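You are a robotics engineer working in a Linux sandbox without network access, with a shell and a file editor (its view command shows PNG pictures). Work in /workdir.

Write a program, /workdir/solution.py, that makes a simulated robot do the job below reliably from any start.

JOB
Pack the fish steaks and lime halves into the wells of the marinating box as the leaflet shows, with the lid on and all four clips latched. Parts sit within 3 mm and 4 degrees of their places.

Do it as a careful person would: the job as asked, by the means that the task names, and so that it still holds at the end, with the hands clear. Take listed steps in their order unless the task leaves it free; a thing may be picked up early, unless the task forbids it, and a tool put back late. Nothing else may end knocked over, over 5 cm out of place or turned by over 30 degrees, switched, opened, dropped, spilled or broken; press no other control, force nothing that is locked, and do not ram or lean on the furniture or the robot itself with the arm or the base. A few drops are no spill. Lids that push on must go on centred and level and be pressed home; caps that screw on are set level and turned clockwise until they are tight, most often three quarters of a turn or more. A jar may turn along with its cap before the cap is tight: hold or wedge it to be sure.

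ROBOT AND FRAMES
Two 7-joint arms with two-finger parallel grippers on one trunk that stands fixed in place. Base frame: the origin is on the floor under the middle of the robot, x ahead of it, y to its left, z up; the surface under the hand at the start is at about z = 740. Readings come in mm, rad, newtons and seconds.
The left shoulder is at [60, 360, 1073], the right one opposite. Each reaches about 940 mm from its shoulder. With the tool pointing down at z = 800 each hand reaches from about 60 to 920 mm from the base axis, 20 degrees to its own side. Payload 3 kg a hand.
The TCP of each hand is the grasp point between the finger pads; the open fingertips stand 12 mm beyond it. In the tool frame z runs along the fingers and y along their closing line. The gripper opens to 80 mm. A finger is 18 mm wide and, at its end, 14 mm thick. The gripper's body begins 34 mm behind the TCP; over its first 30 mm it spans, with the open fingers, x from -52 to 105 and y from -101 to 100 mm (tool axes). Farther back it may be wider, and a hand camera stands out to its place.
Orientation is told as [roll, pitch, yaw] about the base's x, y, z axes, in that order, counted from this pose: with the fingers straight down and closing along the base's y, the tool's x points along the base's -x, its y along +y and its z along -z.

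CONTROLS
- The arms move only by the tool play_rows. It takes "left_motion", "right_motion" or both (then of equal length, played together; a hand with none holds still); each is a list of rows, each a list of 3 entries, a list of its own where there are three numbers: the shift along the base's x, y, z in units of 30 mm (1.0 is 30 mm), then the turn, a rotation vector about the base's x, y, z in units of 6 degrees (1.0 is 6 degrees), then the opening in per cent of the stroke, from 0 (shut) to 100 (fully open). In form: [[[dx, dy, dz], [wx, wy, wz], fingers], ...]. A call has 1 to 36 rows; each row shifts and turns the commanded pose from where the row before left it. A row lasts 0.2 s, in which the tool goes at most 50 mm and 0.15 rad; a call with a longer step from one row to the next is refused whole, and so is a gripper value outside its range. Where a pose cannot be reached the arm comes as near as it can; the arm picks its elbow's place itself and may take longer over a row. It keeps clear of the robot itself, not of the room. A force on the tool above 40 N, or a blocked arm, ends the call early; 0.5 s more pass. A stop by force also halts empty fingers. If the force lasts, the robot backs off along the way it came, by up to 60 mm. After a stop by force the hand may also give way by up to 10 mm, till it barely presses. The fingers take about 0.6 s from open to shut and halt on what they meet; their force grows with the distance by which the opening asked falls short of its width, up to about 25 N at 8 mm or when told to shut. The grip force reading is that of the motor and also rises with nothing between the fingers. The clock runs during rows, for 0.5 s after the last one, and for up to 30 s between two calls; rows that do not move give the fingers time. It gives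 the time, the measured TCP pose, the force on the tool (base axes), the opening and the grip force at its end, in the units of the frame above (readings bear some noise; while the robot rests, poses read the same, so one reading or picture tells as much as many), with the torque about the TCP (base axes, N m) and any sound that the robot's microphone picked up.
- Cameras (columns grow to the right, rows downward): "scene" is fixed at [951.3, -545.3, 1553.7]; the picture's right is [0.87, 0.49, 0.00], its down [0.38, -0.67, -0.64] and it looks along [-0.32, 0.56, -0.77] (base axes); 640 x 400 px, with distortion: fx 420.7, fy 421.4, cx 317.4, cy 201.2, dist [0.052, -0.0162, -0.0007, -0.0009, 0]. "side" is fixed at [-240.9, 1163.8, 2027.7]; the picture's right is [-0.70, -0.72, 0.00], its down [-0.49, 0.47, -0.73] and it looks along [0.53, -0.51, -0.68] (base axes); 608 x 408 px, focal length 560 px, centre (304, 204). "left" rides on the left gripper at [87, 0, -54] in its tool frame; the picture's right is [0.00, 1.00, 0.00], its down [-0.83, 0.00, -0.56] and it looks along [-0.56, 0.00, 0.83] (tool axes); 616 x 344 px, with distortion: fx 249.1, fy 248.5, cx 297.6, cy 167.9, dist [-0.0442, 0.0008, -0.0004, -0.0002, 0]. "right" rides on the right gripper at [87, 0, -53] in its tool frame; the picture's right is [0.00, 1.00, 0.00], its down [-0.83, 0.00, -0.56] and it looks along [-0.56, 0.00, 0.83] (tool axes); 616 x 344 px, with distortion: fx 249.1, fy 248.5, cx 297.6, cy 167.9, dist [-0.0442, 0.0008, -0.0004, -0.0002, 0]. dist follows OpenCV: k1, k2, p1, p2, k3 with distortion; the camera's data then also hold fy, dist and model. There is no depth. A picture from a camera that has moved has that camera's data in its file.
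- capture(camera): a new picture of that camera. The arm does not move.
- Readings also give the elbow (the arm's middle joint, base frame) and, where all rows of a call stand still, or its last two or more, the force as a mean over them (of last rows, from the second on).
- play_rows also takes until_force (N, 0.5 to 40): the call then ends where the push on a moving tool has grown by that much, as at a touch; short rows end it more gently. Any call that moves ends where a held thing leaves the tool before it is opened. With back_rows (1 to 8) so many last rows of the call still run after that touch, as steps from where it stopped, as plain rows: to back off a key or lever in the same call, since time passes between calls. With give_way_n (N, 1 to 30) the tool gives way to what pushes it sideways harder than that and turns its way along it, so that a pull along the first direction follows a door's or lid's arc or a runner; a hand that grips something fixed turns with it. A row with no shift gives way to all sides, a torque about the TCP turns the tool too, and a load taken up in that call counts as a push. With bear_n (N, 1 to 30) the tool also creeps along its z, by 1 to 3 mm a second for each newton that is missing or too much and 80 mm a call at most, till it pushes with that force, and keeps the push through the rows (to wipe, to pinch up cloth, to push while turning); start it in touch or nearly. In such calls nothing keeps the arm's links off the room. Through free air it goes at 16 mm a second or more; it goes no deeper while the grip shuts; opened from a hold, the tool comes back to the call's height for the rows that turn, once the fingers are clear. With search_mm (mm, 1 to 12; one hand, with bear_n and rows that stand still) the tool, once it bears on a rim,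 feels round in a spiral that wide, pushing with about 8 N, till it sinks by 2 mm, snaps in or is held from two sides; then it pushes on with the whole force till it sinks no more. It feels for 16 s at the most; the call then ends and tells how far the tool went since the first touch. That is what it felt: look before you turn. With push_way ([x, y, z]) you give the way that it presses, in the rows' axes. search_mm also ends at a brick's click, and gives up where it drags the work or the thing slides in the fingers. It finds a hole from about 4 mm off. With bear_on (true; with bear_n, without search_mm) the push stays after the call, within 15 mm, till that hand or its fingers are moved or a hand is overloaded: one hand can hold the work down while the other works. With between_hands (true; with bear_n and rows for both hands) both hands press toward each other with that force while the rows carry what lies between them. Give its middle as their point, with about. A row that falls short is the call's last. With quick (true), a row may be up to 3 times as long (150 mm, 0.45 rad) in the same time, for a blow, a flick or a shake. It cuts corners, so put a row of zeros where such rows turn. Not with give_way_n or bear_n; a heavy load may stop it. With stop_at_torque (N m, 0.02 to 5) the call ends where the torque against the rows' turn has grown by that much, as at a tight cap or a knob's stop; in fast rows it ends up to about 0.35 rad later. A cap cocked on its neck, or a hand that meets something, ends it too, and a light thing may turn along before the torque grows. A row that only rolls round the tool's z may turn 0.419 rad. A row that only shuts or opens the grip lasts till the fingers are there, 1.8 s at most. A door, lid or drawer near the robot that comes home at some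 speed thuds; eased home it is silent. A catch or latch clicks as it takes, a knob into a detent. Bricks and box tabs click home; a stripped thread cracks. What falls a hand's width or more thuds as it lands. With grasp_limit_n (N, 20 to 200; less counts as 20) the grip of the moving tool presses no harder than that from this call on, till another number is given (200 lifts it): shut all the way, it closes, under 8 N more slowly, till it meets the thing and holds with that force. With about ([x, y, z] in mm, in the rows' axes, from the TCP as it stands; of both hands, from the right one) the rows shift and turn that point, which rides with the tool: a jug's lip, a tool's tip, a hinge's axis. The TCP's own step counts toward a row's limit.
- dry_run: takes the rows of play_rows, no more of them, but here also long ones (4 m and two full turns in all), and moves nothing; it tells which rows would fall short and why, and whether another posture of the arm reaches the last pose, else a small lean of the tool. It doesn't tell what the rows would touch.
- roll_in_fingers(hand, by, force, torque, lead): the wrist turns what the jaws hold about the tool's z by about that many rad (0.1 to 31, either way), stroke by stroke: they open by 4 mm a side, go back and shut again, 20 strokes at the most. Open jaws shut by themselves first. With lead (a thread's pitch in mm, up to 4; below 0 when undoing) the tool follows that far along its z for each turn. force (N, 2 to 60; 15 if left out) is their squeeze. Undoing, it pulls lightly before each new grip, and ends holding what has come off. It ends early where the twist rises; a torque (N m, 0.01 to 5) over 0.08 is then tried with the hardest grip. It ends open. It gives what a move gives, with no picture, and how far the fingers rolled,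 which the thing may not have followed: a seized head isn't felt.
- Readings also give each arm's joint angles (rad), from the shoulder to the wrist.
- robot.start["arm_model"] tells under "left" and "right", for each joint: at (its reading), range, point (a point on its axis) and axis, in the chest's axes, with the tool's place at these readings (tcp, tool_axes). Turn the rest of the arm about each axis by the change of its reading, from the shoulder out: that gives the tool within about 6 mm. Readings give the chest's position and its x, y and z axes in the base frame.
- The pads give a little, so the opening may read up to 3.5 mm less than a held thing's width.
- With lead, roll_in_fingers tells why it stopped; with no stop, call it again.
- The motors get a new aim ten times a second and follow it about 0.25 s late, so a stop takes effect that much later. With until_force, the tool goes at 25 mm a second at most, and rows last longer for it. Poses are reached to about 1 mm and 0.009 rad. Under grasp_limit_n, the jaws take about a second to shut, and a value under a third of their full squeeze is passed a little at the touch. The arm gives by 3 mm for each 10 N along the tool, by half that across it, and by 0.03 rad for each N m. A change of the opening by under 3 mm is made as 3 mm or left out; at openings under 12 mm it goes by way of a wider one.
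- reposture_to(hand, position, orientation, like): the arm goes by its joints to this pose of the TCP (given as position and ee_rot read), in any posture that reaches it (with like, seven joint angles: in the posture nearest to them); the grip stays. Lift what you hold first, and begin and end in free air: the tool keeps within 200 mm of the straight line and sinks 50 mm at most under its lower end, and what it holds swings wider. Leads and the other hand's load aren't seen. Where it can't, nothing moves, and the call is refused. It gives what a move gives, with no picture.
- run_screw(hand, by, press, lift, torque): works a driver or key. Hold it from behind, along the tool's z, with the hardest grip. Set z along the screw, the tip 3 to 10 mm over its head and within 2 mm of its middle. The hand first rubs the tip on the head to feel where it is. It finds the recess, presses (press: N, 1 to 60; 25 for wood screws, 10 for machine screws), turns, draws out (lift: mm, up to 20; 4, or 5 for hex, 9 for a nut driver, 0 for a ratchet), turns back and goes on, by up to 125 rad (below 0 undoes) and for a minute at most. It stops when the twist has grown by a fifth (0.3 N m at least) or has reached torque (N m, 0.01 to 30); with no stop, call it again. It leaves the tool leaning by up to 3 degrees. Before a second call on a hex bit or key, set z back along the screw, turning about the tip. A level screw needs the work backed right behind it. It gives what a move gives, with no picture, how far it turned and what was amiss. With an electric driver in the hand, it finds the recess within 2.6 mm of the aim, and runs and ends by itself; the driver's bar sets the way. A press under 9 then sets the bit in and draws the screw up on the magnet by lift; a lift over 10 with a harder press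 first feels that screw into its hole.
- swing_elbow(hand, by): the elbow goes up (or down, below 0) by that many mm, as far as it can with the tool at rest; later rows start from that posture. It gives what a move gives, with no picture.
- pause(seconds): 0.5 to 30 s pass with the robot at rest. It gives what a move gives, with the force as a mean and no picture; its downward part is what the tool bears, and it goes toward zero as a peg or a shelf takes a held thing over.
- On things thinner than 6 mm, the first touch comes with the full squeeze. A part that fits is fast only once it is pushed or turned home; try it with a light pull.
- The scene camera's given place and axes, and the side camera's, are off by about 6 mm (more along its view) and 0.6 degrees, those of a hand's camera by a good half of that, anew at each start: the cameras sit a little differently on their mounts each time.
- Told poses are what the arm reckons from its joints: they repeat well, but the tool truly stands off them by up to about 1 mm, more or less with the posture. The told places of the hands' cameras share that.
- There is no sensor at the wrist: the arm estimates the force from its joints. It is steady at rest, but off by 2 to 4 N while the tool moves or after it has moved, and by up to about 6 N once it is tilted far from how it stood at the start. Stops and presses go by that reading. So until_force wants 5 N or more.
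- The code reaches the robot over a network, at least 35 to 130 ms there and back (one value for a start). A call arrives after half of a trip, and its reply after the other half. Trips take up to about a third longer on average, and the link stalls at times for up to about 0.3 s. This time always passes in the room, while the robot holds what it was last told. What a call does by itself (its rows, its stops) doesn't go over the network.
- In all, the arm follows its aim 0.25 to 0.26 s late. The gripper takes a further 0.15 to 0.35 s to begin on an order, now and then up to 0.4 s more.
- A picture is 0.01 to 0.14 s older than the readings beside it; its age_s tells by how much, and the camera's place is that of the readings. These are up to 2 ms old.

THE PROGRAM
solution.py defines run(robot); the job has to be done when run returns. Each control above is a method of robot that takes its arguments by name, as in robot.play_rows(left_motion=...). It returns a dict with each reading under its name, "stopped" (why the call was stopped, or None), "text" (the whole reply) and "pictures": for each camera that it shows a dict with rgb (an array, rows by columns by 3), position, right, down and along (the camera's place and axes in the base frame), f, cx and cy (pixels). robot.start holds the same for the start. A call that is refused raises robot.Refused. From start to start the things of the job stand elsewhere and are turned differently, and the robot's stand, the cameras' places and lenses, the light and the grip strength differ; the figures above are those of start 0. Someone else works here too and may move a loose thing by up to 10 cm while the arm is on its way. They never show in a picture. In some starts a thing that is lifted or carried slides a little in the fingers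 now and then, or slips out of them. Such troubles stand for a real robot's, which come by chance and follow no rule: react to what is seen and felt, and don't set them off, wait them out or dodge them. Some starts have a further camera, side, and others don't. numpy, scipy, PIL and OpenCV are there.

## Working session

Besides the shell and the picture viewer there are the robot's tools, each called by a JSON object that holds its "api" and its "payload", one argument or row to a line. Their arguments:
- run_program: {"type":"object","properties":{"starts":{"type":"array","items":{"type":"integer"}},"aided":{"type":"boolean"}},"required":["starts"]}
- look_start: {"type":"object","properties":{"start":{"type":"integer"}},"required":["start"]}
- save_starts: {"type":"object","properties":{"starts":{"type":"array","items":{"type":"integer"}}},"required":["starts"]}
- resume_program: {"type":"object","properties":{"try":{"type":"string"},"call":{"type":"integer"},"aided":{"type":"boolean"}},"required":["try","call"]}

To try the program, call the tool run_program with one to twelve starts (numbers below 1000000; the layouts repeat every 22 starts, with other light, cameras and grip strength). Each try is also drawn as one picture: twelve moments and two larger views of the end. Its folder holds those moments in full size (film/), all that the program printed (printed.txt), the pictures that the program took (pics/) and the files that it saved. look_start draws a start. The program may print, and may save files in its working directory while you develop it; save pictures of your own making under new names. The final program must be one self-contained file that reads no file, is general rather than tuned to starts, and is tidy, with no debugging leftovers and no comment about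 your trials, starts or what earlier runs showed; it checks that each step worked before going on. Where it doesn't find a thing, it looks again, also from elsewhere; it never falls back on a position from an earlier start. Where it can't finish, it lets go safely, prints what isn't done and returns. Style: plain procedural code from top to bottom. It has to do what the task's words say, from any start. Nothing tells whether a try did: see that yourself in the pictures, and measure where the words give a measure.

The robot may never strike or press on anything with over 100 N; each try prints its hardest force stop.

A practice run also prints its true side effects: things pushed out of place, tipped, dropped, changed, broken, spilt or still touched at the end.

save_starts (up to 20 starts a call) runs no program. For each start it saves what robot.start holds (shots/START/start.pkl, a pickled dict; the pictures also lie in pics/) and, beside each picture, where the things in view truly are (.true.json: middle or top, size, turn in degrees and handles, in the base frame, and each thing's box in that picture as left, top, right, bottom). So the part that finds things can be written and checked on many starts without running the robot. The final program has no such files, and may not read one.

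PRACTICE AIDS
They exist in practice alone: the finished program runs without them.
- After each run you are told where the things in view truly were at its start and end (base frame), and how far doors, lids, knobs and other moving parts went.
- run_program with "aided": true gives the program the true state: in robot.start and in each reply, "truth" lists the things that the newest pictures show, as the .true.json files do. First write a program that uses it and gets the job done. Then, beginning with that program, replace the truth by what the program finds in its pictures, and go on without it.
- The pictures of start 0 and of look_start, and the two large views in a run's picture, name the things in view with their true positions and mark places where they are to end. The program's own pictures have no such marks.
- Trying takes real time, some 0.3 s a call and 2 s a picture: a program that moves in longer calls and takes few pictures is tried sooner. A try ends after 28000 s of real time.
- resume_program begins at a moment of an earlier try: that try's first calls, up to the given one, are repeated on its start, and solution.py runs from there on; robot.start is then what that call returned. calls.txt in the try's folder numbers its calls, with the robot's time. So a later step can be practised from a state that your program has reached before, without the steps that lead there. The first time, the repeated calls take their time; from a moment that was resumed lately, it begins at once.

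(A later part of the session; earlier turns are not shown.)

```bash
cd /workdir && wc -l src/*.py && cat src/a_geometry.py src/b_vision.py
```

```text
  150 src/a_geometry.py
  379 src/b_vision.py
  217 src/c_motion.py
  165 src/d_seeing.py
  585 src/e_job.py
 1496 total
"""Pack the marinating box in the leaflet's order: four steaks, the deck, two lime halves,
four more steaks, the lid, the four clips.

The left hand does the packing; the right hand fetches steaks that the left cannot reach.
Things are found with the hand cameras, by colour first and then by fitting their edges.

A pose is [x, y, z, yaw, tilt about x, tilt about y] in mm and degrees. A thing's origin is the
middle of its underside and its x runs along its length. A hand's origin is its TCP, with z up
along the fingers, y along the closing line and x pointing away from the camera.
"""
import itertools

import cv2
import numpy as np
from scipy.optimize import minimize
from scipy.spatial.transform import Rotation

TABLE = 740.0
BOX_FLOOR, DECK_SEAT, DECK_FLOOR, LID_SEAT, RIM = 6.0, 32.0, 36.0, 60.0, 66.0  # heights in the box
RIM_HALF = np.array([126.5, 91.5])
WELLS = [(73.0, 43.0), (73.0, -43.0), (-73.0, 43.0), (-73.0, -43.0)]
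LIME_WELLS = [(0.0, 55.0), (0.0, -55.0)]
CLIPS = [(0, 133.0), (180, 133.0), (90, 98.0), (270, 98.0)]  # bearing and distance of each hinge
HINGE_HEIGHT, CLIP_OPEN, CLIP_WIDTH = 33.0, 70.0, 32.0
PLATES = ("deck", "lid")

RANDOM = np.random.default_rng(0)
STATE = {}  # the robot, its last reply, and each hand's aim, opening and camera calibration
THINGS = []  # one dict for each thing: kind, pose, packed


# ---------------------------------------------------------------- geometry

def make_pose(x, y, z, yaw=0.0, tilt=(0.0, 0.0)):
    return np.array([x, y, z, yaw, *tilt], float)


def unit(degrees):
    return np.array([np.cos(np.radians(degrees)), np.sin(np.radians(degrees))])


def bearing(vector):
    return np.degrees(np.arctan2(vector[1], vector[0]))


def wrap(degrees, period=360.0):
    return (degrees + period / 2) % period - period / 2


def apart(a, b):
    return np.hypot(a[0] - b[0], a[1] - b[1])


def raised(pose, by):
    return pose + make_pose(0, 0, by)


def same_way_round(pose, other):
    return make_pose(*pose[:3], other[3] + wrap(pose[3] - other[3], 180), pose[4:])


def lean(toward, degrees):
    """The tilt that leans a top toward the given bearing."""
    return degrees * unit(toward + 90)


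def slope_of(pose):
    return np.hypot(*pose[4:])


def rotation(vector):
    return cv2.Rodrigues(np.radians(np.array(vector, float)))[0]


def turn_of(matrix):
    return np.degrees(cv2.Rodrigues(np.ascontiguousarray(matrix))[0].ravel())


def frame(pose):
    matrix = np.eye(4)
    matrix[:3, :3] = rotation([pose[4], pose[5], 0]) @ rotation([0, 0, pose[3]])
    matrix[:3, 3] = pose[:3]
    return matrix


def pose_of(matrix, yaw_near=0.0):
    up = matrix[:3, 2]
    tilt = lean(bearing(up), np.degrees(np.arctan2(np.hypot(up[0], up[1]), up[2])))
    yaw = bearing(rotation([*-tilt, 0]) @ matrix[:3, 0])
    return make_pose(*matrix[:3, 3], yaw_near + wrap(yaw - yaw_near), tilt)


def compose(outer, inner):
    return pose_of(frame(outer) @ frame(inner), outer[3] + inner[3])


def inverse(pose):
    return pose_of(np.linalg.inv(frame(pose)), -pose[3])


def to_world(pose, points):
    return np.asarray(points, float) @ frame(pose)[:3, :3].T + pose[:3]


def to_local(pose, points):
    return (np.asarray(points, float) - pose[:3]) @ frame(pose)[:3, :3]


def at_height(points, z):
    return np.concatenate([points, np.full(points.shape[:-1] + (1,), float(z))], -1)


def oval(a, b, count, middle=(0, 0), power=2.0):
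    """Points round an oval, and their outward normals; a power under 2 makes it more pointed."""
    circle = unit((np.arange(count) + 0.5) * 360 / count).T
    points = circle / np.linalg.norm(circle, power, axis=1, keepdims=True) * (a, b) + middle
    normals = circle / (a, b)
    return points, normals / np.linalg.norm(normals, axis=1, keepdims=True)


def rectangle(a, b, corner, spacing):
    """Points along a rectangle's sides, short of its corners, and their outward normals."""
    points, normals = [], []
    for angle, out, half in ((0, a, b), (90, b, a), (180, a, b), (270, b, a)):
        for along in np.linspace(corner - half, half - corner, int(2 * half / spacing)):
            points.append(out * unit(angle) + along * unit(angle + 90))
            normals.append(unit(angle))
    return np.array(points), np.array(normals)


def clip_point(clip, angle, along, out=0.0, across=0.0):
    """A point on a clip that stands open by angle, in the box's frame."""
    side, distance = clip
    cos, sin = unit(angle)
    flat = (distance + along * sin + out * cos) * unit(side) + across * unit(side + 90)
    return np.array([*flat, HINGE_HEIGHT + along * cos - out * sin])


def things_of(kind, packed=None):
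    return [t for t in THINGS if t["kind"] == kind and packed in (None, t["packed"])]


def the(kind):
    return things_of(kind)[0]


def box_parts():
    return [t for t in THINGS if t["packed"] or t["kind"] == "box"]


# ---------------------------------------------------------------- what things look like

PALE, FLESH, BLUE, ZEST = range(4)  # what falls off across an edge


def edge_rows(outline, shade, levels, hole=False):
    """Edge samples: three points, a normal, the side that shows and the shade.

    levels holds (growth, height) pairs of the outline. The camera sees the outermost of them,
    or the innermost where the outline is that of a hole.
    """
    points, normals = outline
    levels = (levels * 3)[:3]
    choices = [at_height(points + growth * normals, z) for growth, z in levels]
    outward = at_height(-normals if hole else normals, 0)
    return np.hstack(choices + [outward, np.full((len(points), 1), shade)])


def band_rows(outline, shade, width, heights):
    """Both edges of a narrow band along an outline."""
    return np.vstack([edge_rows(outline, shade, [(side * width / 2, z) for z in heights], side < 0)
                      for side in (1, -1)])


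EDGES = {
    "box": np.vstack([band_rows(rectangle(*RIM_HALF, 14, 5), PALE, 2.6, [RIM - 0.4])]
                     + [band_rows(oval(44, 31, 44, well), PALE, 2.8, [10]) for well in WELLS]),
    "deck": np.vstack([edge_rows(rectangle(123.5, 88.5, 14, 6), PALE, [(0, 3.5), (0, 1)])]
                      + [band_rows(oval(44, 30.5, 44, well), PALE, 3, [9.7]) for well in WELLS]),
    "lid": np.vstack([band_rows(rectangle(122, 87, 12, 5), BLUE, 3, [0, 6]),
                      edge_rows(oval(14, 14, 32), BLUE, [(0, 31), (0, 10)])]),
    "steak": edge_rows(oval(36.5, 23.1, 64, power=1.87), FLESH, [(0, 15.2), (-1.5, 17.3)]),
    "lime": np.vstack([band_rows(oval(16, 16, 40), PALE, 1.8, [20]),
                       edge_rows(oval(17.7, 17.7, 40), ZEST, [(0, 19.5)])]),
}
SHAPE_SLACK = {"steak": 3.0, "lime": 1.0}  # pixels by which natural things stray from their outlines


def in_oval(x, y, a, b):
    return (x / a) ** 2 + (y / b) ** 2 < 1


def in_rectangle(x, y, a, b):
    return (abs(x) < a) & (abs(y) < b)


def pattern(kind, x, y):
    """A thing seen from above: (height, colour, where it shows, where it does not)."""
    if kind == "steak":
        return [(18, "flesh", in_oval(x, y, 36, 22), in_oval(x, y, 49, 35) & ~in_oval(x, y, 40, 26))]
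    if kind == "lime":
        return [(20, "pulp", in_oval(x, y, 16, 16), in_oval(x, y, 30, 30) & ~in_oval(x, y, 21, 21))]
    if kind == "upturned lime":
        return [(3, "peel", in_oval(x, y, 16, 16), in_oval(x, y, 30, 30) & ~in_oval(x, y, 20, 20))]
    if kind == "deck":
        wells = in_oval(abs(x) - WELLS[0][0], abs(y) - WELLS[0][1], 41, 28)
        plate = in_rectangle(x, y, 123, 88) & ~wells
        return [(6, "marinade", wells, plate), (4, "white", plate, in_rectangle(x, y, 135, 100) & ~plate)]
    if kind == "lid":
        seal = in_rectangle(x, y, 124.5, 89.5) & ~in_rectangle(x, y, 119.5, 84.5)
        knob = in_oval(x, y, 14, 14)
        return [(3, "blue", seal, in_rectangle(x, y, 135, 100) & ~seal),
                (21, "blue", knob, in_oval(x, y, 40, 40) & ~knob)]
    if kind == "box":
        inside = in_rectangle(x, y, *RIM_HALF)
        around = in_rectangle(x, y, *(RIM_HALF + 15)) & ~inside
        clips = in_rectangle(abs(x) - 158, y, 13, 15) | in_rectangle(x, abs(y) - 123, 15, 13)
        return [(RIM, "warm", inside, around), (45, "blue", clips, in_rectangle(x, y, 185, 150) & ~clips)]
    sheet = in_rectangle(x - 20, y, 20, 210)
    return [(0, "white", sheet, in_rectangle(x + 15, y, 15, 210)),
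            (0, "table", in_rectangle(x - 5, y, 35, 260) & ~sheet, sheet)]


PATTERN_RADIUS = {"steak": 50, "lime": 31, "upturned lime": 31, "deck": 170, "lid": 170, "box": 240, "leaflet": 265}


# ---------------------------------------------------------------- pictures

def table_gain(pictures):
    """Channel gains that bring the green table top to a standard colour."""
    pixels = np.vstack([cv2.blur(p["rgb"].astype(np.float32), (7, 7))[::3, ::3].reshape(-1, 3)
                        for p in pictures]) + 0.5
    red, blue = np.log(pixels[:, ::2] / pixels[:, 1:2]).T
    green = (abs(red + blue + 0.45) < 0.16) & (abs(red - blue) < 0.5) & (pixels[:, 1] > 35)
    return (np.array([0.8, 1.0, 0.82]) / np.median(pixels[green if green.any() else ...], 0)).astype(np.float32)


def develop(view):
    """Add the colour masks and the edge shades to a view."""
    if "shades" in view:
        return view
    rgb = cv2.GaussianBlur(view["rgb"] * STATE["gain"][view["hand"]], (0, 0), 0.8)
    r, g, b = rgb.transpose(2, 0, 1)
    red, blue = np.log((r + 0.02) / (g + 0.02)), np.log((b + 0.02) / (g + 0.02))
    view["masks"] = {
        "flesh": (red > 0.13) & (red < 0.5) & (blue > -0.62) & (g > 0.25),
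        "skin": (abs(red + 0.03) < 0.07) & (abs(blue + 0.03) < 0.09) & (g > 0.2) & (g < 1.2),
        "pulp": (red > -0.12) & (red < 0.08) & (blue < -0.36) & (g > 0.45),
        "peel": (red < -0.12) & (blue < -0.5),
        "marinade": red > 0.45,
        "white": (abs(red) < 0.1) & (abs(blue + 0.09) < 0.12) & (g > 0.85),
        "blue": blue - red > 0.25,
        "warm": (red > 0.12) | ((red > -0.06) & (g > 0.9)),
        "table": (abs(red + 0.23) < 0.11) & (abs(blue + 0.2) < 0.1),
    }
    flesh = cv2.morphologyEx(np.clip(np.minimum(r - g, g - 0.5 * r), -0.03, None), cv2.MORPH_OPEN,
                             cv2.getStructuringElement(cv2.MORPH_ELLIPSE, (5, 5)))
    view["shades"] = np.dstack([b, 3 * flesh, b - r, g - 1.15 * b])
    view["tints"] = np.dstack([np.log(g + 0.02), 2 * red, blue])
    view["open"] = open_area(view)
    return view


def camera_of(view):
    """The camera's true place, and its axes as rows: right, down, along."""
    mount = STATE["mount"][view["hand"]]
    axes = np.array([view["right"], view["down"], view["along"]])
    return view["position"] + mount[:3] @ axes, rotation(mount[3:]) @ axes


def project(view, points):
    """Pixels of points; points far off the camera's axis land outside of the picture."""
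    place, axes = camera_of(view)
    seen = (points - place) @ axes.T
    depth = np.maximum(seen[..., 2], 1.0)
    x, y = np.clip(seen[..., 0] / depth, -1.8, 1.8), np.clip(seen[..., 1] / depth, -1.5, 1.5)
    k1, k2, p1, p2, k3 = view.get("dist", np.zeros(5))
    r2 = x * x + y * y
    radial = 1 + r2 * (k1 + r2 * (k2 + r2 * k3))
    u = x * radial + 2 * p1 * x * y + p2 * (r2 + 2 * x * x)
    v = y * radial + p1 * (r2 + 2 * y * y) + 2 * p2 * x * y
    return np.stack([u * view["f"] + view["cx"], v * view.get("fy", view["f"]) + view["cy"]], -1)


def sample(image, pixels):
    return cv2.remap(image.astype(np.float32, copy=False), pixels.astype(np.float32), None, cv2.INTER_LINEAR)


def open_area(view):
    """The part of a picture that is clear of its border and of the fingers."""
    area = np.zeros(view["rgb"].shape[:2], np.float32)
    area[4:-4, 4:-4] = 1
    for side in (1, -1):
        corners = [(x, side * (view["opening"] / 2 + y), z) for x in (-11, 11)
                   for y, z in ((1, -10), (16, -10), (1, 9), (14, 34), (32, 34))]
        pixels = project(view, to_world(view["hand_pose"], corners))
        cv2.fillConvexPoly(area, cv2.convexHull(pixels.astype(np.int32)), 0)
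    return area


def visible(view, points):
    """Whether points are in the picture, and not hidden by the fingers, the box's walls or the leaflet."""
    shown = sample(develop(view)["open"], project(view, points)) > 0.99
    for box in things_of("box"):
        local, eye = to_local(box["pose"], points), to_local(box["pose"], camera_of(view)[0])
        up = np.clip((RIM - 2 - local[..., 2:]) / np.maximum(eye[2] - local[..., 2:], 1), 0, 1)
        inside = [(abs((local + share * up * (eye - local))[..., :2]) < RIM_HALF).all(-1)
                  for share in (0, 0.5, 1)]
        shown &= (inside[0] == inside[1]) & (inside[0] == inside[2])
    for leaflet in things_of("leaflet"):
        local, eye = to_local(leaflet["pose"], points), to_local(leaflet["pose"], camera_of(view)[0])
        behind = np.maximum(local @ (1, 0, -0.5), 0)
        crossing = local[..., 1] + (eye[1] - local[..., 1]) * behind / (behind + abs(eye @ (1, 0, -0.5)))
        shown &= (behind == 0) | (abs(crossing) > 210)
    return shown


def colour_map(views, colour, points):
    """For each point: 1 where the views show that colour, -1 where they show another, else 0."""
    votes, count = 0.0, 0.0
    for view in views:
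        shown = visible(view, points)
        votes = votes + shown * (2 * sample(develop(view)["masks"][colour], project(view, points)) - 1)
        count = count + shown
    return (votes / np.maximum(count, 1)).astype(np.float32)


def spot(kind, views, around, radius, count=1):
    """Rough poses, standing at the height of around, where the views match a kind's pattern.

    Gives (score, pose) pairs, the best first; a score of 1 is a perfect match in full view.
    """
    size = PATTERN_RADIUS[kind]
    cell = 3.0 if radius + size > 320 else 2.0
    half, reach = int(size / cell), int(radius / cell)
    grid = np.moveaxis(np.mgrid[-half - reach:half + reach + 1, -half - reach:half + reach + 1], 0, -1) * cell
    patch = grid[reach:reach + 2 * half + 1, reach:reach + 2 * half + 1]
    maps = [colour_map(views, colour, at_height(grid + around[:2], around[2] + height))
            for height, colour, _, _ in pattern(kind, *np.zeros((2, 1)))]
    best, best_yaw = np.full((2, 2 * reach + 1, 2 * reach + 1), -1.0)
    yaws = {"lime": [0], "steak": range(0, 180, 10), "leaflet": range(-30, 31, 2)}.get(kind, range(0, 180, 2))
    for yaw in yaws:
        score = 0.0
        for seen, (_, _, yes, no) in zip(maps, pattern(kind, patch @ unit(yaw), patch @ unit(yaw + 90))):
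            weights = (yes / yes.sum() - no / no.sum()) / (2 * len(maps))
            score = score + cv2.matchTemplate(seen, weights.astype(np.float32), cv2.TM_CCORR)
        best_yaw[score > best] = yaw
        best = np.maximum(best, score)
    places = grid[half:-half, half:-half] + around[:2]
    found = []
    for _ in range(count):
        peak = np.unravel_index(best.argmax(), best.shape)
        found.append((best[peak], make_pose(*places[peak], around[2], best_yaw[peak])))
        best[np.linalg.norm(places - places[peak], axis=-1) < 0.88 * size] = -1
    return found


def surface(kind):
    """A thing's sides: (colour, points that show it and points beside them that do not, normals)."""
    size = PATTERN_RADIUS[kind]
    scatter = RANDOM.uniform(-size, size, (40000, 2))
    sides = [(colour, at_height(np.array([scatter[yes][:50], scatter[no][:50]]), height), [(0, 0, 1)] * 50)
             for height, colour, yes, no in pattern(kind, *scatter.T)]
    if kind == "steak":
        outline, normals = oval(37, 23.5, 28)
        sides += [("flesh", sides[0][1] * (1, 1, 0), [(0, 0, -1)] * 50)]
        sides += [("skin", np.array([at_height(outline, z) for z in heights]), at_height(normals, 0))
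                  for heights in ((5, -4), (13, 22))]
    return sides


def likeness(sides, views, poses):
    """How well the views match a thing with these sides at each of many poses, 1 at best."""
    turns = (Rotation.from_rotvec(at_height(poses[:, 4:], 0), degrees=True)
             * Rotation.from_euler("z", poses[:, 3:4], degrees=True)).inv().as_matrix()
    votes, area = 0.0, 1.0
    for view, (colour, points, normals) in itertools.product(views, sides):
        yes, no = [colour_map([view], colour, half @ turns + poses[:, None, :3]) for half in points]
        sight = camera_of(view)[0] - poses[:, None, :3]
        facing = np.maximum((normals @ turns * sight).sum(-1) / np.linalg.norm(sight, axis=-1), 0)
        votes = votes + (facing * (yes - no) * abs(yes * no)).sum(1)
        area = area + (facing * (1 + abs(yes * no))).sum(1)
    return votes / area


def spot_fallen(kind, views, around, radius):
    """The score and the pose, at any height and tilt, at which the views best match a kind of thing."""
    sides, tilt = surface(kind), 95 if kind == "steak" else 35
    spread = make_pose(radius, radius, 40, 90, (tilt, tilt))
    poses = make_pose(*around[:2], TABLE + 38) + RANDOM.uniform(-spread, spread, (9000, 6))
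    reach = np.repeat([1, 130 / PATTERN_RADIUS[kind]], 3)
    for keep in (200, 150, 100, 75, 50, 30, 20, 10, 5, 2, 1):
        best = poses[np.argsort(-likeness(sides, views, poses))[:keep]]
        poses = np.vstack([best, best.repeat(1200 // keep, 0) + RANDOM.normal(0, keep ** 0.35, (1200, 6)) * reach])
    scores = likeness(sides, views, poses)
    return scores.max(), poses[scores.argmax()]


# ---------------------------------------------------------------- fitting edges

def edge_profiles(view, thing, span):
    """How the shade falls off across each visible edge sample, span pixels to either side.

    Gives the samples in the thing's frame, their pixels, their normals in the picture, the
    steps along those normals and the fall at each step.
    """
    rows, pose = EDGES[thing["kind"]], thing["pose"]
    choices, outward, shade = rows[:, :9].reshape(-1, 3, 3), rows[:, 9:12], rows[:, 12].astype(int)
    pixels = project(view, to_world(pose, choices))
    along = project(view, to_world(pose, choices[:, 0] + 0.1 * np.cross([0, 0, 1], outward))) - pixels[:, 0]
    normals = along[:, ::-1] * (-1, 1) / np.maximum(np.linalg.norm(along, axis=1, keepdims=True), 1e-9)
    each = np.arange(len(rows))
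    outermost = each, np.einsum("nkj,nj->nk", pixels, normals).argmax(1)
    points, pixels = choices[outermost], pixels[outermost]
    steps = np.arange(-span - 1.5, span + 1.6, 0.5)
    lines = [pixels[:, None] + normals[:, None] * steps[:, None] + aside * normals[:, None, ::-1] * (1, -1)
             for aside in (-1.5, 0, 1.5)]
    shades = np.mean([sample(develop(view)["shades"], line)[each, :, shade] for line in lines], 0)
    fall = (shades[:, :-4] - shades[:, 4:]) * (sample(view["open"], lines[1][:, 2:-2]) > 0)
    keep = visible(view, to_world(pose, points)[None])[0]
    return points[keep], pixels[keep], normals[keep], steps[2:-2], fall[keep]


def snap_to_edges(thing, views):
    """Give a thing the nearby place and yaw at which its edges are the most distinct."""
    size = abs(EDGES[thing["kind"]][:, 0]).max()
    units = [make_pose(0.6, 0, 0), make_pose(0, 0.6, 0), make_pose(0, 0, 0, 60 / size)]
    shifts = np.mgrid[-12:13, -12:13, -8:9].reshape(3, -1).T
    votes = np.zeros(len(shifts))
    for view in views:
        points, pixels, normals, steps, fall = edge_profiles(view, thing, 30)
        slopes = [((project(view, to_world(thing["pose"] + step, points)) - pixels) * normals).sum(1)
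                  for step in units]
        for slope, profile in zip(np.transpose(slopes), np.tanh(fall / 0.2)):
            votes += np.interp(shifts @ slope, steps, profile, 0, 0)
    if votes.any():
        thing["pose"] += shifts[votes.argmax()] @ units


def match_edges(view, thing, span):
    """For each visible edge sample: its point, its normal, the pixel found and whether it is distinct."""
    points, pixels, normals, steps, fall = edge_profiles(view, thing, span)
    before, here, after, steps = fall[:, :-2], fall[:, 1:-1], fall[:, 2:], steps[1:-1]
    merit = np.sqrt(np.maximum(here, 0)) * (here >= before) * (here > after) * (1 - 0.5 * (steps / span) ** 2)
    peak = np.arange(len(points)), merit.argmax(1)
    bend = np.minimum(before[peak] - 2 * here[peak] + after[peak], -1e-6)
    offset = steps[peak[1]] + np.clip(0.25 * (before[peak] - after[peak]) / bend, -0.5, 0.5)
    return points, normals, pixels + normals * offset[:, None], (here[peak] > 0.04) & (merit[peak] > 0)


def fit(things, views, freedom, spans=(5, 4, 3, 2.5, 2.5), mount_freedom=0.0):
    """Move the things, and the camera on its mount, till their edges lie on those in the views.

    freedom tells how far each number of a pose may be expected to move. Gives for each thing
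    the share of its visible edge that matches, and the share of its edge that is visible.
    """
    unknowns = [thing["pose"] for thing in things] + [STATE["mount"][views[0]["hand"]]]
    scale = np.concatenate([freedom] * len(things) + [mount_freedom * np.array([4, 4, 4, 0.4, 0.4, 0.4])])
    moved = np.zeros(len(scale))
    pairs = list(itertools.product(things, views))
    slack = SHAPE_SLACK.get(things[0]["kind"], 0)
    for span in np.add(spans, slack):
        matches = [match_edges(view, thing, span) for thing, view in pairs]
        distinct = np.concatenate([match[3] for match in matches])
        misfit = edge_misfit(pairs, matches)
        slopes = np.zeros((len(misfit), len(scale)))
        for k in np.flatnonzero(scale):
            unknowns[k // 6][k % 6] += 0.01
            slopes[:, k] = (edge_misfit(pairs, matches) - misfit) / 0.01 * scale[k]
            unknowns[k // 6][k % 6] -= 0.01
        step = np.zeros(len(scale))
        for width in slack + span / np.array([2, 3, 4, 4]):
            weights = 0.5 * distinct / (1 + ((misfit + slopes @ step) / width) ** 2) ** 2
            step = -np.linalg.solve(slopes.T * weights @ slopes + np.eye(len(scale)),
                                    slopes.T * weights @ misfit + moved)
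        moved += step
        for unknown, change in zip(unknowns, (step * scale).reshape(-1, 6)):
            unknown += change
    good = distinct & (abs(edge_misfit(pairs, matches)) < 1.2 + slack / 3)
    owner = np.concatenate([np.full(len(match[0]), k // len(views)) for k, match in enumerate(matches)])
    counts = np.bincount(owner, minlength=len(things))
    return [(good[owner == k].sum() / max(counts[k], 1), counts[k] / len(EDGES[thing["kind"]]))
            for k, thing in enumerate(things)]


def edge_misfit(pairs, matches):
    return np.concatenate([((project(view, to_world(thing["pose"], points)) - found) * normals).sum(1)
                           for (thing, view), (points, normals, found, _) in zip(pairs, matches)])


# ---------------------------------------------------------------- knowing a piece of food again

FACES = {"steak": (33, 20, 17.8), "lime": (16.5, 16.5, 20)}  # half length, half width and height


def marks_of(view, kind, pose):
    """The fine pattern on the top of a piece of food, and where it shows without glare."""
    a, b, top = FACES[kind]
    grid = np.moveaxis(np.mgrid[-a:a:0.8, -b:b:0.8], 0, -1)
    pixels = project(view, to_world(pose, at_height(grid, top)))
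    tints = sample(develop(view)["tints"], pixels)
    face = in_oval(grid[..., 0], grid[..., 1], a, b)
    glare = np.clip((tints[..., 0] - np.median(tints[face, 0]) - 0.3) / 0.2, 0, 1)
    shown = (face * sample(view["open"], pixels) * (1 - cv2.dilate(glare, np.ones((5, 5)))))[..., None]
    blurred = cv2.GaussianBlur(np.dstack([tints * shown, shown]), (0, 0), 5)
    return np.tanh((tints - blurred[..., :3] / (blurred[..., 3:] + 1e-3)) / 0.06), shown


def match_marks(thing, marks, view, freedom):
    """Move a piece of food till its known marks lie on those in the view. Tells whether they do."""
    free = np.eye(6)[freedom > 0]

    def mismatch(change):
        seen, shown = marks_of(view, thing["kind"], thing["pose"] + change @ free)
        weights = shown * marks[1]
        power = np.sqrt((weights * seen ** 2).sum() * (weights * marks[0] ** 2).sum())
        return 0.002 * ((change / (free @ freedom)) ** 2).sum() - (weights * seen * marks[0]).sum() / (power + 20)

    shifts = itertools.product(*[range(-6, 7, 2) if k < 3 else [0] for k in np.flatnonzero(freedom)])
    starts = sorted(np.array(list(shifts)), key=mismatch)[:4]
    simplex = np.vstack([np.zeros(len(free)), np.eye(len(free))])
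    best = min((minimize(mismatch, start, method="Nelder-Mead",
                         options={"initial_simplex": start + simplex, "xatol": 0.05, "fatol": 0.001})
                for start in starts), key=lambda result: result.fun)
    if best.fun < -0.45:
        thing["pose"] = thing["pose"] + best.x @ free
    return best.fun < -0.45
```

```bash
cd /workdir && cat src/c_motion.py src/d_seeing.py
```

```text
# ---------------------------------------------------------------- moving

YAW_MIDDLE = {"left": -47.0, "right": 47.0}  # of the wrist's range, counted from the arm's bearing
PARKED = {"left": make_pose(540, 690, 990), "right": make_pose(560, -640, 990)}
HAND_PARTS = [(-22, 22, 102, 34), (-33, 33, 102, 58), (22, 53, 16, 43), (-117, -22, 16, 46),
              (-92, 92, 92, 110)]  # from x, to x, half width and underside
HAND_CORNERS = [(x, y, under) for *ends, half, under in HAND_PARTS for x in ends for y in (-half, half)]


class Trouble(Exception):
    """A step did not work."""


def reading(hand, name):
    return np.array(STATE["reply"][f"{hand}_{name}"], float)


def twist_of(hand, pose):
    """How far the wrist is turned from the middle of its range."""
    return pose[3] - bearing(pose[:3] - STATE["shoulder"][hand]) - YAW_MIDDLE[hand]


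def turned_into_range(hand, pose):
    return pose + make_pose(0, 0, 0, wrap(twist_of(hand, pose)) - twist_of(hand, pose))


def hand_pose(hand):
    roll, pitch, yaw = np.degrees(reading(hand, "ee_rot"))
    matrix = frame(make_pose(*reading(hand, "position"), yaw))
    matrix[:3, :3] = matrix[:3, :3] @ rotation([0, pitch, 0]) @ rotation([roll, 0, 0])
    return turned_into_range(hand, pose_of(matrix))


def steps_along(path, shift, turn):
    """Poses along a path, at most shift mm and turn degrees apart."""
    steps = [path[0]]
    for start, end in zip(path, path[1:]):
        lengths = np.linalg.norm((end - start).reshape(2, 3), axis=1) / (shift, turn)
        steps += list(np.linspace(start, end, int(lengths.max()) + 2)[1:])
    return steps


def rows_of(hand, steps):
    return [[((b - a)[:3] / 30).tolist(), (turn_of(frame(b)[:3, :3] @ frame(a)[:3, :3].T) / 6).tolist(),
             float(STATE["opening"][hand] / 0.8)] for a, b in zip(steps, steps[1:])]


def play(hand, path, pace=35, rest=1, **options):
    """Move along a path at pace mm a row. Tells whether the hand went through without a stop."""
    rows = rows_of(hand, steps_along([STATE["aim"][hand], *path] + path[-1:] * rest, pace, 8))
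    for first in range(0, len(rows), 36):
        reply = STATE["robot"].play_rows(**{hand + "_motion": rows[first:first + 36]}, **options)
        STATE["reply"] = reply
        if reply["stopped"]:
            break
    astray = reply["stopped"] or abs(hand_pose(hand) - path[-1]).max() > 12
    STATE["aim"][hand] = hand_pose(hand) if astray else path[-1]
    return not reply["stopped"]


def move(hand, path, pace=35, **options):
    if not play(hand, path, pace, **options):
        raise Trouble(f"the {hand} hand was stopped on its way: {STATE['reply']['stopped']}")


def fall_short(hand, goal):
    STATE["beyond"].append(turned_into_range(hand, goal))
    raise Trouble(f"the {hand} arm falls short of its aim")


def trim(hand, goal):
    """Go straight to a pose in free air, and take out what the hand still stands off it."""
    goal = turned_into_range(hand, goal)
    for allowed in (0.5, 0.5, 1, 2.5):
        STATE["aim"][hand] = hand_pose(hand)
        if abs(hand_pose(hand) - goal).max() < allowed:
            return
        move(hand, [goal], 10)
    fall_short(hand, goal)


def fingers(hand, opening):
    STATE["opening"][hand] = opening
    play(hand, [STATE["aim"][hand]], rest=4)


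def rise(hand, pace=20):
    aim = STATE["aim"][hand]
    move(hand, [raised(aim, max(cruise_height() - aim[2], 0))], pace)


def cruise_height():
    return TABLE + RIM + (58 if things_of("lid", packed=True) else 38)


def fly(hand, goal):
    """Go to a pose by a clear way. Tells whether the arm gets there."""
    path = route(hand, turned_into_range(hand, goal))
    if path is None:
        raise Trouble(f"the {hand} hand finds no clear way")
    move(hand, path, 30 if STATE["held"] else 45, rest=2)
    return abs(hand_pose(hand) - path[-1]).max() < 12


def untwist(hand):
    """Give an arm its plain posture again, high over the table."""
    shoulder = STATE["shoulder"][hand]
    side = bearing(STATE["aim"][hand][:3] - shoulder)
    high = make_pose(*shoulder[:2] + 550 * unit(side), TABLE + 220, side + YAW_MIDDLE[hand])
    fly(hand, high)
    STATE["reply"] = STATE["robot"].reposture_to(
        hand=hand, position=high[:3].tolist(), orientation=np.radians([0, 0, high[3]]).tolist(),
        like=np.radians([-side, 10, 0, 125, 0, 45, YAW_MIDDLE[hand]]).tolist())
    STATE["aim"][hand] = hand_pose(hand)


def travel(hand, goal, opening=None):
    """Go to a pose with the other hand parked, and anew if the shoulder or the wrist has swung round."""
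    other = "right" if hand == "left" else "left"
    if apart(STATE["aim"][other], PARKED[other]) > 30 and goal is not PARKED[hand]:
        travel(other, PARKED[other])
    if opening is not None:
        STATE["opening"][hand] = opening
    if fly(hand, goal) and (abs(reading(hand, "joint angles")[[2, 4]]) < (1.7, 2.0)).all():
        return
    untwist(hand)
    if not fly(hand, goal):
        fall_short(hand, goal)


def park(hands):
    for hand in hands:
        travel(hand, PARKED[hand], 80)


# ---------------------------------------------------------------- what a hand can get at

def in_reach(hand, pose, spare=0.0):
    shoulder, up = STATE["shoulder"][hand], frame(pose)[:3, 2]
    flange = pose[:3] + 207 * up - shoulder
    along = flange @ up
    stretch = np.hypot(np.sqrt(flange @ flange - along ** 2) - 88, along)
    twist = pose[3] - bearing(flange) - YAW_MIDDLE[hand]
    return (stretch < 710 - spare and np.hypot(*flange[:2]) > 230 + spare and abs(twist) < 148 - spare
            and abs(pose[1] - shoulder[1]) < 570 - spare)


def missed_before(pose):
    return any((abs(pose - missed) < (20, 20, 80, 25, 4, 4)).all() for missed in STATE["beyond"])


def nearer_hand(pose):
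    return "left" if pose[1] > -60 else "right"


def top_points(thing):
    """Points on the upper side of a thing."""
    kind = thing["kind"]
    if kind == "leaflet":
        points = [[(z / 2, y, z) for y in np.linspace(-215, 215, 22) for z in range(0, 271, 15)]]
    elif kind == "box":
        points = [at_height(rectangle(*RIM_HALF + 2, 0, 8)[0], RIM),
                  [clip_point(clip, angle, 40, out, across) for clip, angle in STATE["clips"].items()
                   for out in (-10, 0, 10) for across in (-17, -6, 6, 17)]]
    elif kind in ("deck", "lid"):
        points = [at_height(rectangle(129 - k, 94 - k, 0, 14)[0], 9) for k in (0, 30, 60)] + [[(0, 0, 32)]]
    else:
        a, b, top = {"steak": (38, 24, 18), "lime": (18, 18, 20), "dish": (55, 55, 0)}[kind]
        points = [at_height(oval(a / k, b / k, 24 // k)[0], top) for k in (1, 3)]
    return to_world(thing["pose"], np.vstack(points))


def obstacles(but=()):
    """Points on all things but the given ones."""
    return np.vstack([np.zeros((1, 3))] + [top_points(t) for t in THINGS if not any(t is b for b in but)])


def clearance(pose, opening, points):
    """The least gap between the hand and the points, or between its body and the table."""
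    x, y, z = to_local(pose, points).T
    gaps = [np.max([x0 - x, x - x1, abs(y) - half, under - z], 0) for x0, x1, half, under in HAND_PARTS]
    gaps += [np.max([abs(x) - 11, abs(y) - opening / 2 - 14 - (z + 12) / 4, -12 - z], 0)]
    return min(np.min(gaps), to_world(pose, HAND_CORNERS)[:, 2].min() - TABLE - 4)


def route(hand, goal):
    """Poses that lead up, across and down to the goal, in reach and clear of the leaflet."""
    aim = STATE["aim"][hand]
    if abs(goal - aim)[[0, 1, 3, 4, 5]].max() < 12:
        return [goal]
    up, over = [raised(pose, max(cruise_height() - pose[2], 0)) for pose in (aim, goal)]
    leaflet = obstacles(but=[t for t in THINGS if t["kind"] != "leaflet"])
    for back in (0, 50, 100, 160):
        inward = [pose - make_pose(*back * unit(bearing(pose[:3] - STATE["shoulder"][hand]) / 2), 0)
                  for pose in (up, over)]
        steps = steps_along([up, *inward, over], 30, 12)
        gaps = [clearance(step, 80, leaflet) for step in steps]
        if min(gaps) >= min(30, gaps[0] - 1, gaps[-1] - 1) and all(in_reach(hand, step, -6) for step in steps):
            return [up, *inward, over, goal]
    return None


def choose(hand, options, but=(), margin=4.0):
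    """The poses of the cheapest (cost, poses, opening) option at which the hand is in reach and touches nothing."""
    points, aim = obstacles(but), STATE["aim"][hand]
    ranked = []
    for cost, poses, opening in options:
        poses = [pose + turned_into_range(hand, poses[0]) - poses[0] for pose in poses]
        strain = abs(poses[0][3] - aim[3]) / 60 + (twist_of(hand, poses[0]) / 70) ** 2
        ranked.append((cost + strain, poses, opening))
    for _, poses, opening in sorted(ranked, key=lambda option: option[0]):
        if all(in_reach(hand, pose) and not missed_before(pose) and clearance(pose, opening, points) > margin
               for pose in poses):
            return poses
    return None


# ---------------------------------------------------------------- finding things

COUNT = {"steak": 8, "lime": 2, "deck": 1, "lid": 1, "box": 1, "leaflet": 1}
STANDS_AT = {"steak": TABLE + 1, "lime": TABLE + 4}  # on the board or beside it, in the dish
LEAST_SCORE = {"steak": 0.62, "lime": 0.5, "deck": 0.45, "lid": 0.36, "box": 0.45, "leaflet": 0.4}
WORKPLACE = make_pose(600, 180, TABLE)
LOOKOUTS = {"left": [(400, 540), (680, 580), (680, 240), (400, 170)], "right": [(400, -180), (680, -180)]}
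LYING = np.array([9, 9, 0, 9, 0, 0])  # how freely a fit may move each number of a pose
LEVEL = np.array([9, 9, 5, 9, 0, 0])
FREE = np.array([9, 9, 5, 9, 4, 4])


def look(hand):
    """A view from a hand's camera, whose place is reckoned from that of the hand."""
    picture, pose = STATE["robot"].capture(camera=hand)["pictures"][hand], hand_pose(hand)
    camera = STATE["camera"].setdefault(hand, to_local(pose, picture["position"]))
    return dict(picture, hand=hand, hand_pose=pose, position=to_world(pose, camera), opening=reading(hand, "opening"))


def look_down_on(hand, pose, height, yaw=None):
    """A view from that height over a pose, as straight from above as the arm allows."""
    options = []
    for turn, slant in itertools.product(range(0, 360, 15), (0, 8, 16, 25, 35, 45)):
        side = STATE["aim"][hand][3] + turn
        back = height * np.tan(np.radians(slant)) * unit(side)
        camera = make_pose(*pose[:2] - back, pose[2] + height, side, lean(side, 25 - slant))
        cost = slant / 3 + (0 if yaw is None else abs(wrap(side - yaw)) / 3)
        options.append((cost, [compose(camera, make_pose(87, 0, -54))], 80))
    chosen = choose(hand, options, margin=12)
    if chosen is None:
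        raise Trouble("the camera cannot be brought over a thing")
    travel(hand, chosen[0], None if STATE["held"] else 80)
    return look(hand)


def refine(thing, views, freedom=LYING):
    """Fit a thing's pose to the views, if they show it near there. Tells whether they do."""
    trial = dict(thing, pose=thing["pose"].copy())
    snap_to_edges(trial, views)
    (matched, shown), = fit([trial], views, freedom)
    if thing["kind"] == "lime":
        trial["pose"][3] = thing["pose"][3]
    if matched < 0.35 or shown < 0.25:
        return False
    thing["pose"] = trial["pose"]
    return True


def in_box(pose):
    return any((abs(to_local(box["pose"], pose[:3])[:2]) < RIM_HALF).all() for box in things_of("box"))


def find(kind, views, around, radius):
    """Note the unpacked things of a kind that the views show around a place, and give them."""
    wanted = COUNT[kind] - len(things_of(kind, packed=True))
    around = make_pose(*around[:2], STANDS_AT.get(kind, TABLE))
    found = []
    for score, pose in spot(kind, views, around, radius, COUNT[kind] + 2):
        if len(found) == wanted or score < LEAST_SCORE[kind]:
            break
        thing = {"kind": kind, "pose": pose, "packed": False}
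        if kind != "box" and in_box(pose):
            continue
        twins = [t for t in things_of(kind, packed=False) if COUNT[kind] == 1 or apart(t["pose"], pose) < 25]
        if twins:
            thing = twins[0]
            thing["pose"] = same_way_round(pose, thing["pose"])
        else:
            THINGS.append(thing)
        found.append(thing)
    return found


def forget(things):
    THINGS[:] = [t for t in THINGS if not any(t is thing for thing in things)]


def survey():
    """Look over the whole table, each time from other places, and note all loose things anew."""
    views, round_ = [], next(STATE["surveys"])
    for hand in ("right", "left"):
        shift, yaw = 45 * min(round_, 1) * unit(130 * round_), 25 * np.sin(2 * round_)
        for place in LOOKOUTS[hand]:
            travel(hand, make_pose(*place + shift, 1045, yaw, lean(yaw, 16)), 80)
            views.append(look(hand))
        STATE["gain"].setdefault(hand, table_gain([view for view in views if view["hand"] == hand]))
    forget([t for t in THINGS if t["kind"] in GRIPS and not t["packed"]])
    for kind in ("leaflet", "box", "deck", "lid", "lime", "steak"):
        if kind in GRIPS or not things_of(kind):
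            find(kind, views, WORKPLACE, 640)


def calibrate(hand, thing, heights):
    """Learn how the camera sits on its mount, from views of a thing from several sides."""
    middle = bearing(thing["pose"][:3] - STATE["shoulder"][hand]) + YAW_MIDDLE[hand]
    views = [look_down_on(hand, thing["pose"], height, middle + turn)
             for height, turn in zip(heights, np.linspace(130, -130, len(heights)))]
    things = find(thing["kind"], views, thing["pose"], 150)
    if things and max(fit(things, views, LYING, (10, 8, 6, 4, 3, 2.5, 2.5), 1))[0] > 0.5:
        return True
    STATE["mount"][hand][:] = 0
    return False


def box_top():
    """What shows of the box from above: the lid or the deck once they are in, else the box itself."""
    return (things_of("box") + things_of("deck", packed=True) + things_of("lid", packed=True))[-1]


def shift_box(before, after):
    """Move the box and all in it as one of its parts has moved."""
    for thing in box_parts():
        thing["pose"] = compose(after, compose(inverse(before), thing["pose"]))


def check_box(view):
    """Bring the box's pose up to date. Tells whether the view shows it near where it was."""
    seen = dict(box_top())
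    if not refine(seen, [view]):
        return False
    shift_box(box_top()["pose"], seen["pose"])
    return True


def measure_box():
    """Find the box anew from above, also where it has been moved."""
    part = (things_of("box") + things_of("lid", packed=True))[-1]
    for height in (280, 340, 400):
        view = look_down_on("left", the("box")["pose"], height)
        (score, pose), = spot(part["kind"], [view], part["pose"], 130)
        if score > LEAST_SCORE[part["kind"]]:
            shift_box(part["pose"], same_way_round(pose, part["pose"]))
            if check_box(view):
                return
    raise Trouble("the box is not to be seen")


def hide(view, things):
    """Blank things out of a view."""
    for thing in things:
        pixels = project(view, np.vstack([top_points(thing), top_points(thing) - (0, 0, 12)]))
        cv2.fillConvexPoly(develop(view)["open"], cv2.convexHull(pixels.astype(np.int32)), 0)


def search(thing):
    """Look from several sides for a thing that has fallen or is gone from its place."""
    kind, hand = thing["kind"], nearer_hand(thing["pose"])
    forget([thing])
    height = 340 if kind in PLATES else 270
    views = [look_down_on(hand, make_pose(*thing["pose"][:2] + 90 * unit(side), TABLE), height)
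             for side in range(0, 360, 90)]
    for view in views:
        hide(view, [t for t in things_of(kind) if not t["packed"] or t["pose"][2] > box_top()["pose"][2]])
    guises = [kind, "upturned lime"] if kind == "lime" else [kind]
    for radius, guise in itertools.product((75, 75, 130, 130, 200), guises):
        score, pose = spot_fallen(guise, views, thing["pose"], radius)
        if kind == "steak" and frame(pose)[2, 2] < 0:
            pose = compose(pose, make_pose(0, 0, 18, 0, (180, 0)))
        found = dict(thing, pose=pose, packed=False, lost=False, upturned=guise != kind)
        if score > LEAST_SCORE[kind] - 0.08 and (guise != kind or slope_of(pose) > 35 or refine(found, views, FREE)):
            found["askew"] = guise != kind or abs(found["pose"][2] - TABLE - 1) > 3.5 or slope_of(found["pose"]) > 7
            return THINGS.append(found)
    survey()
```

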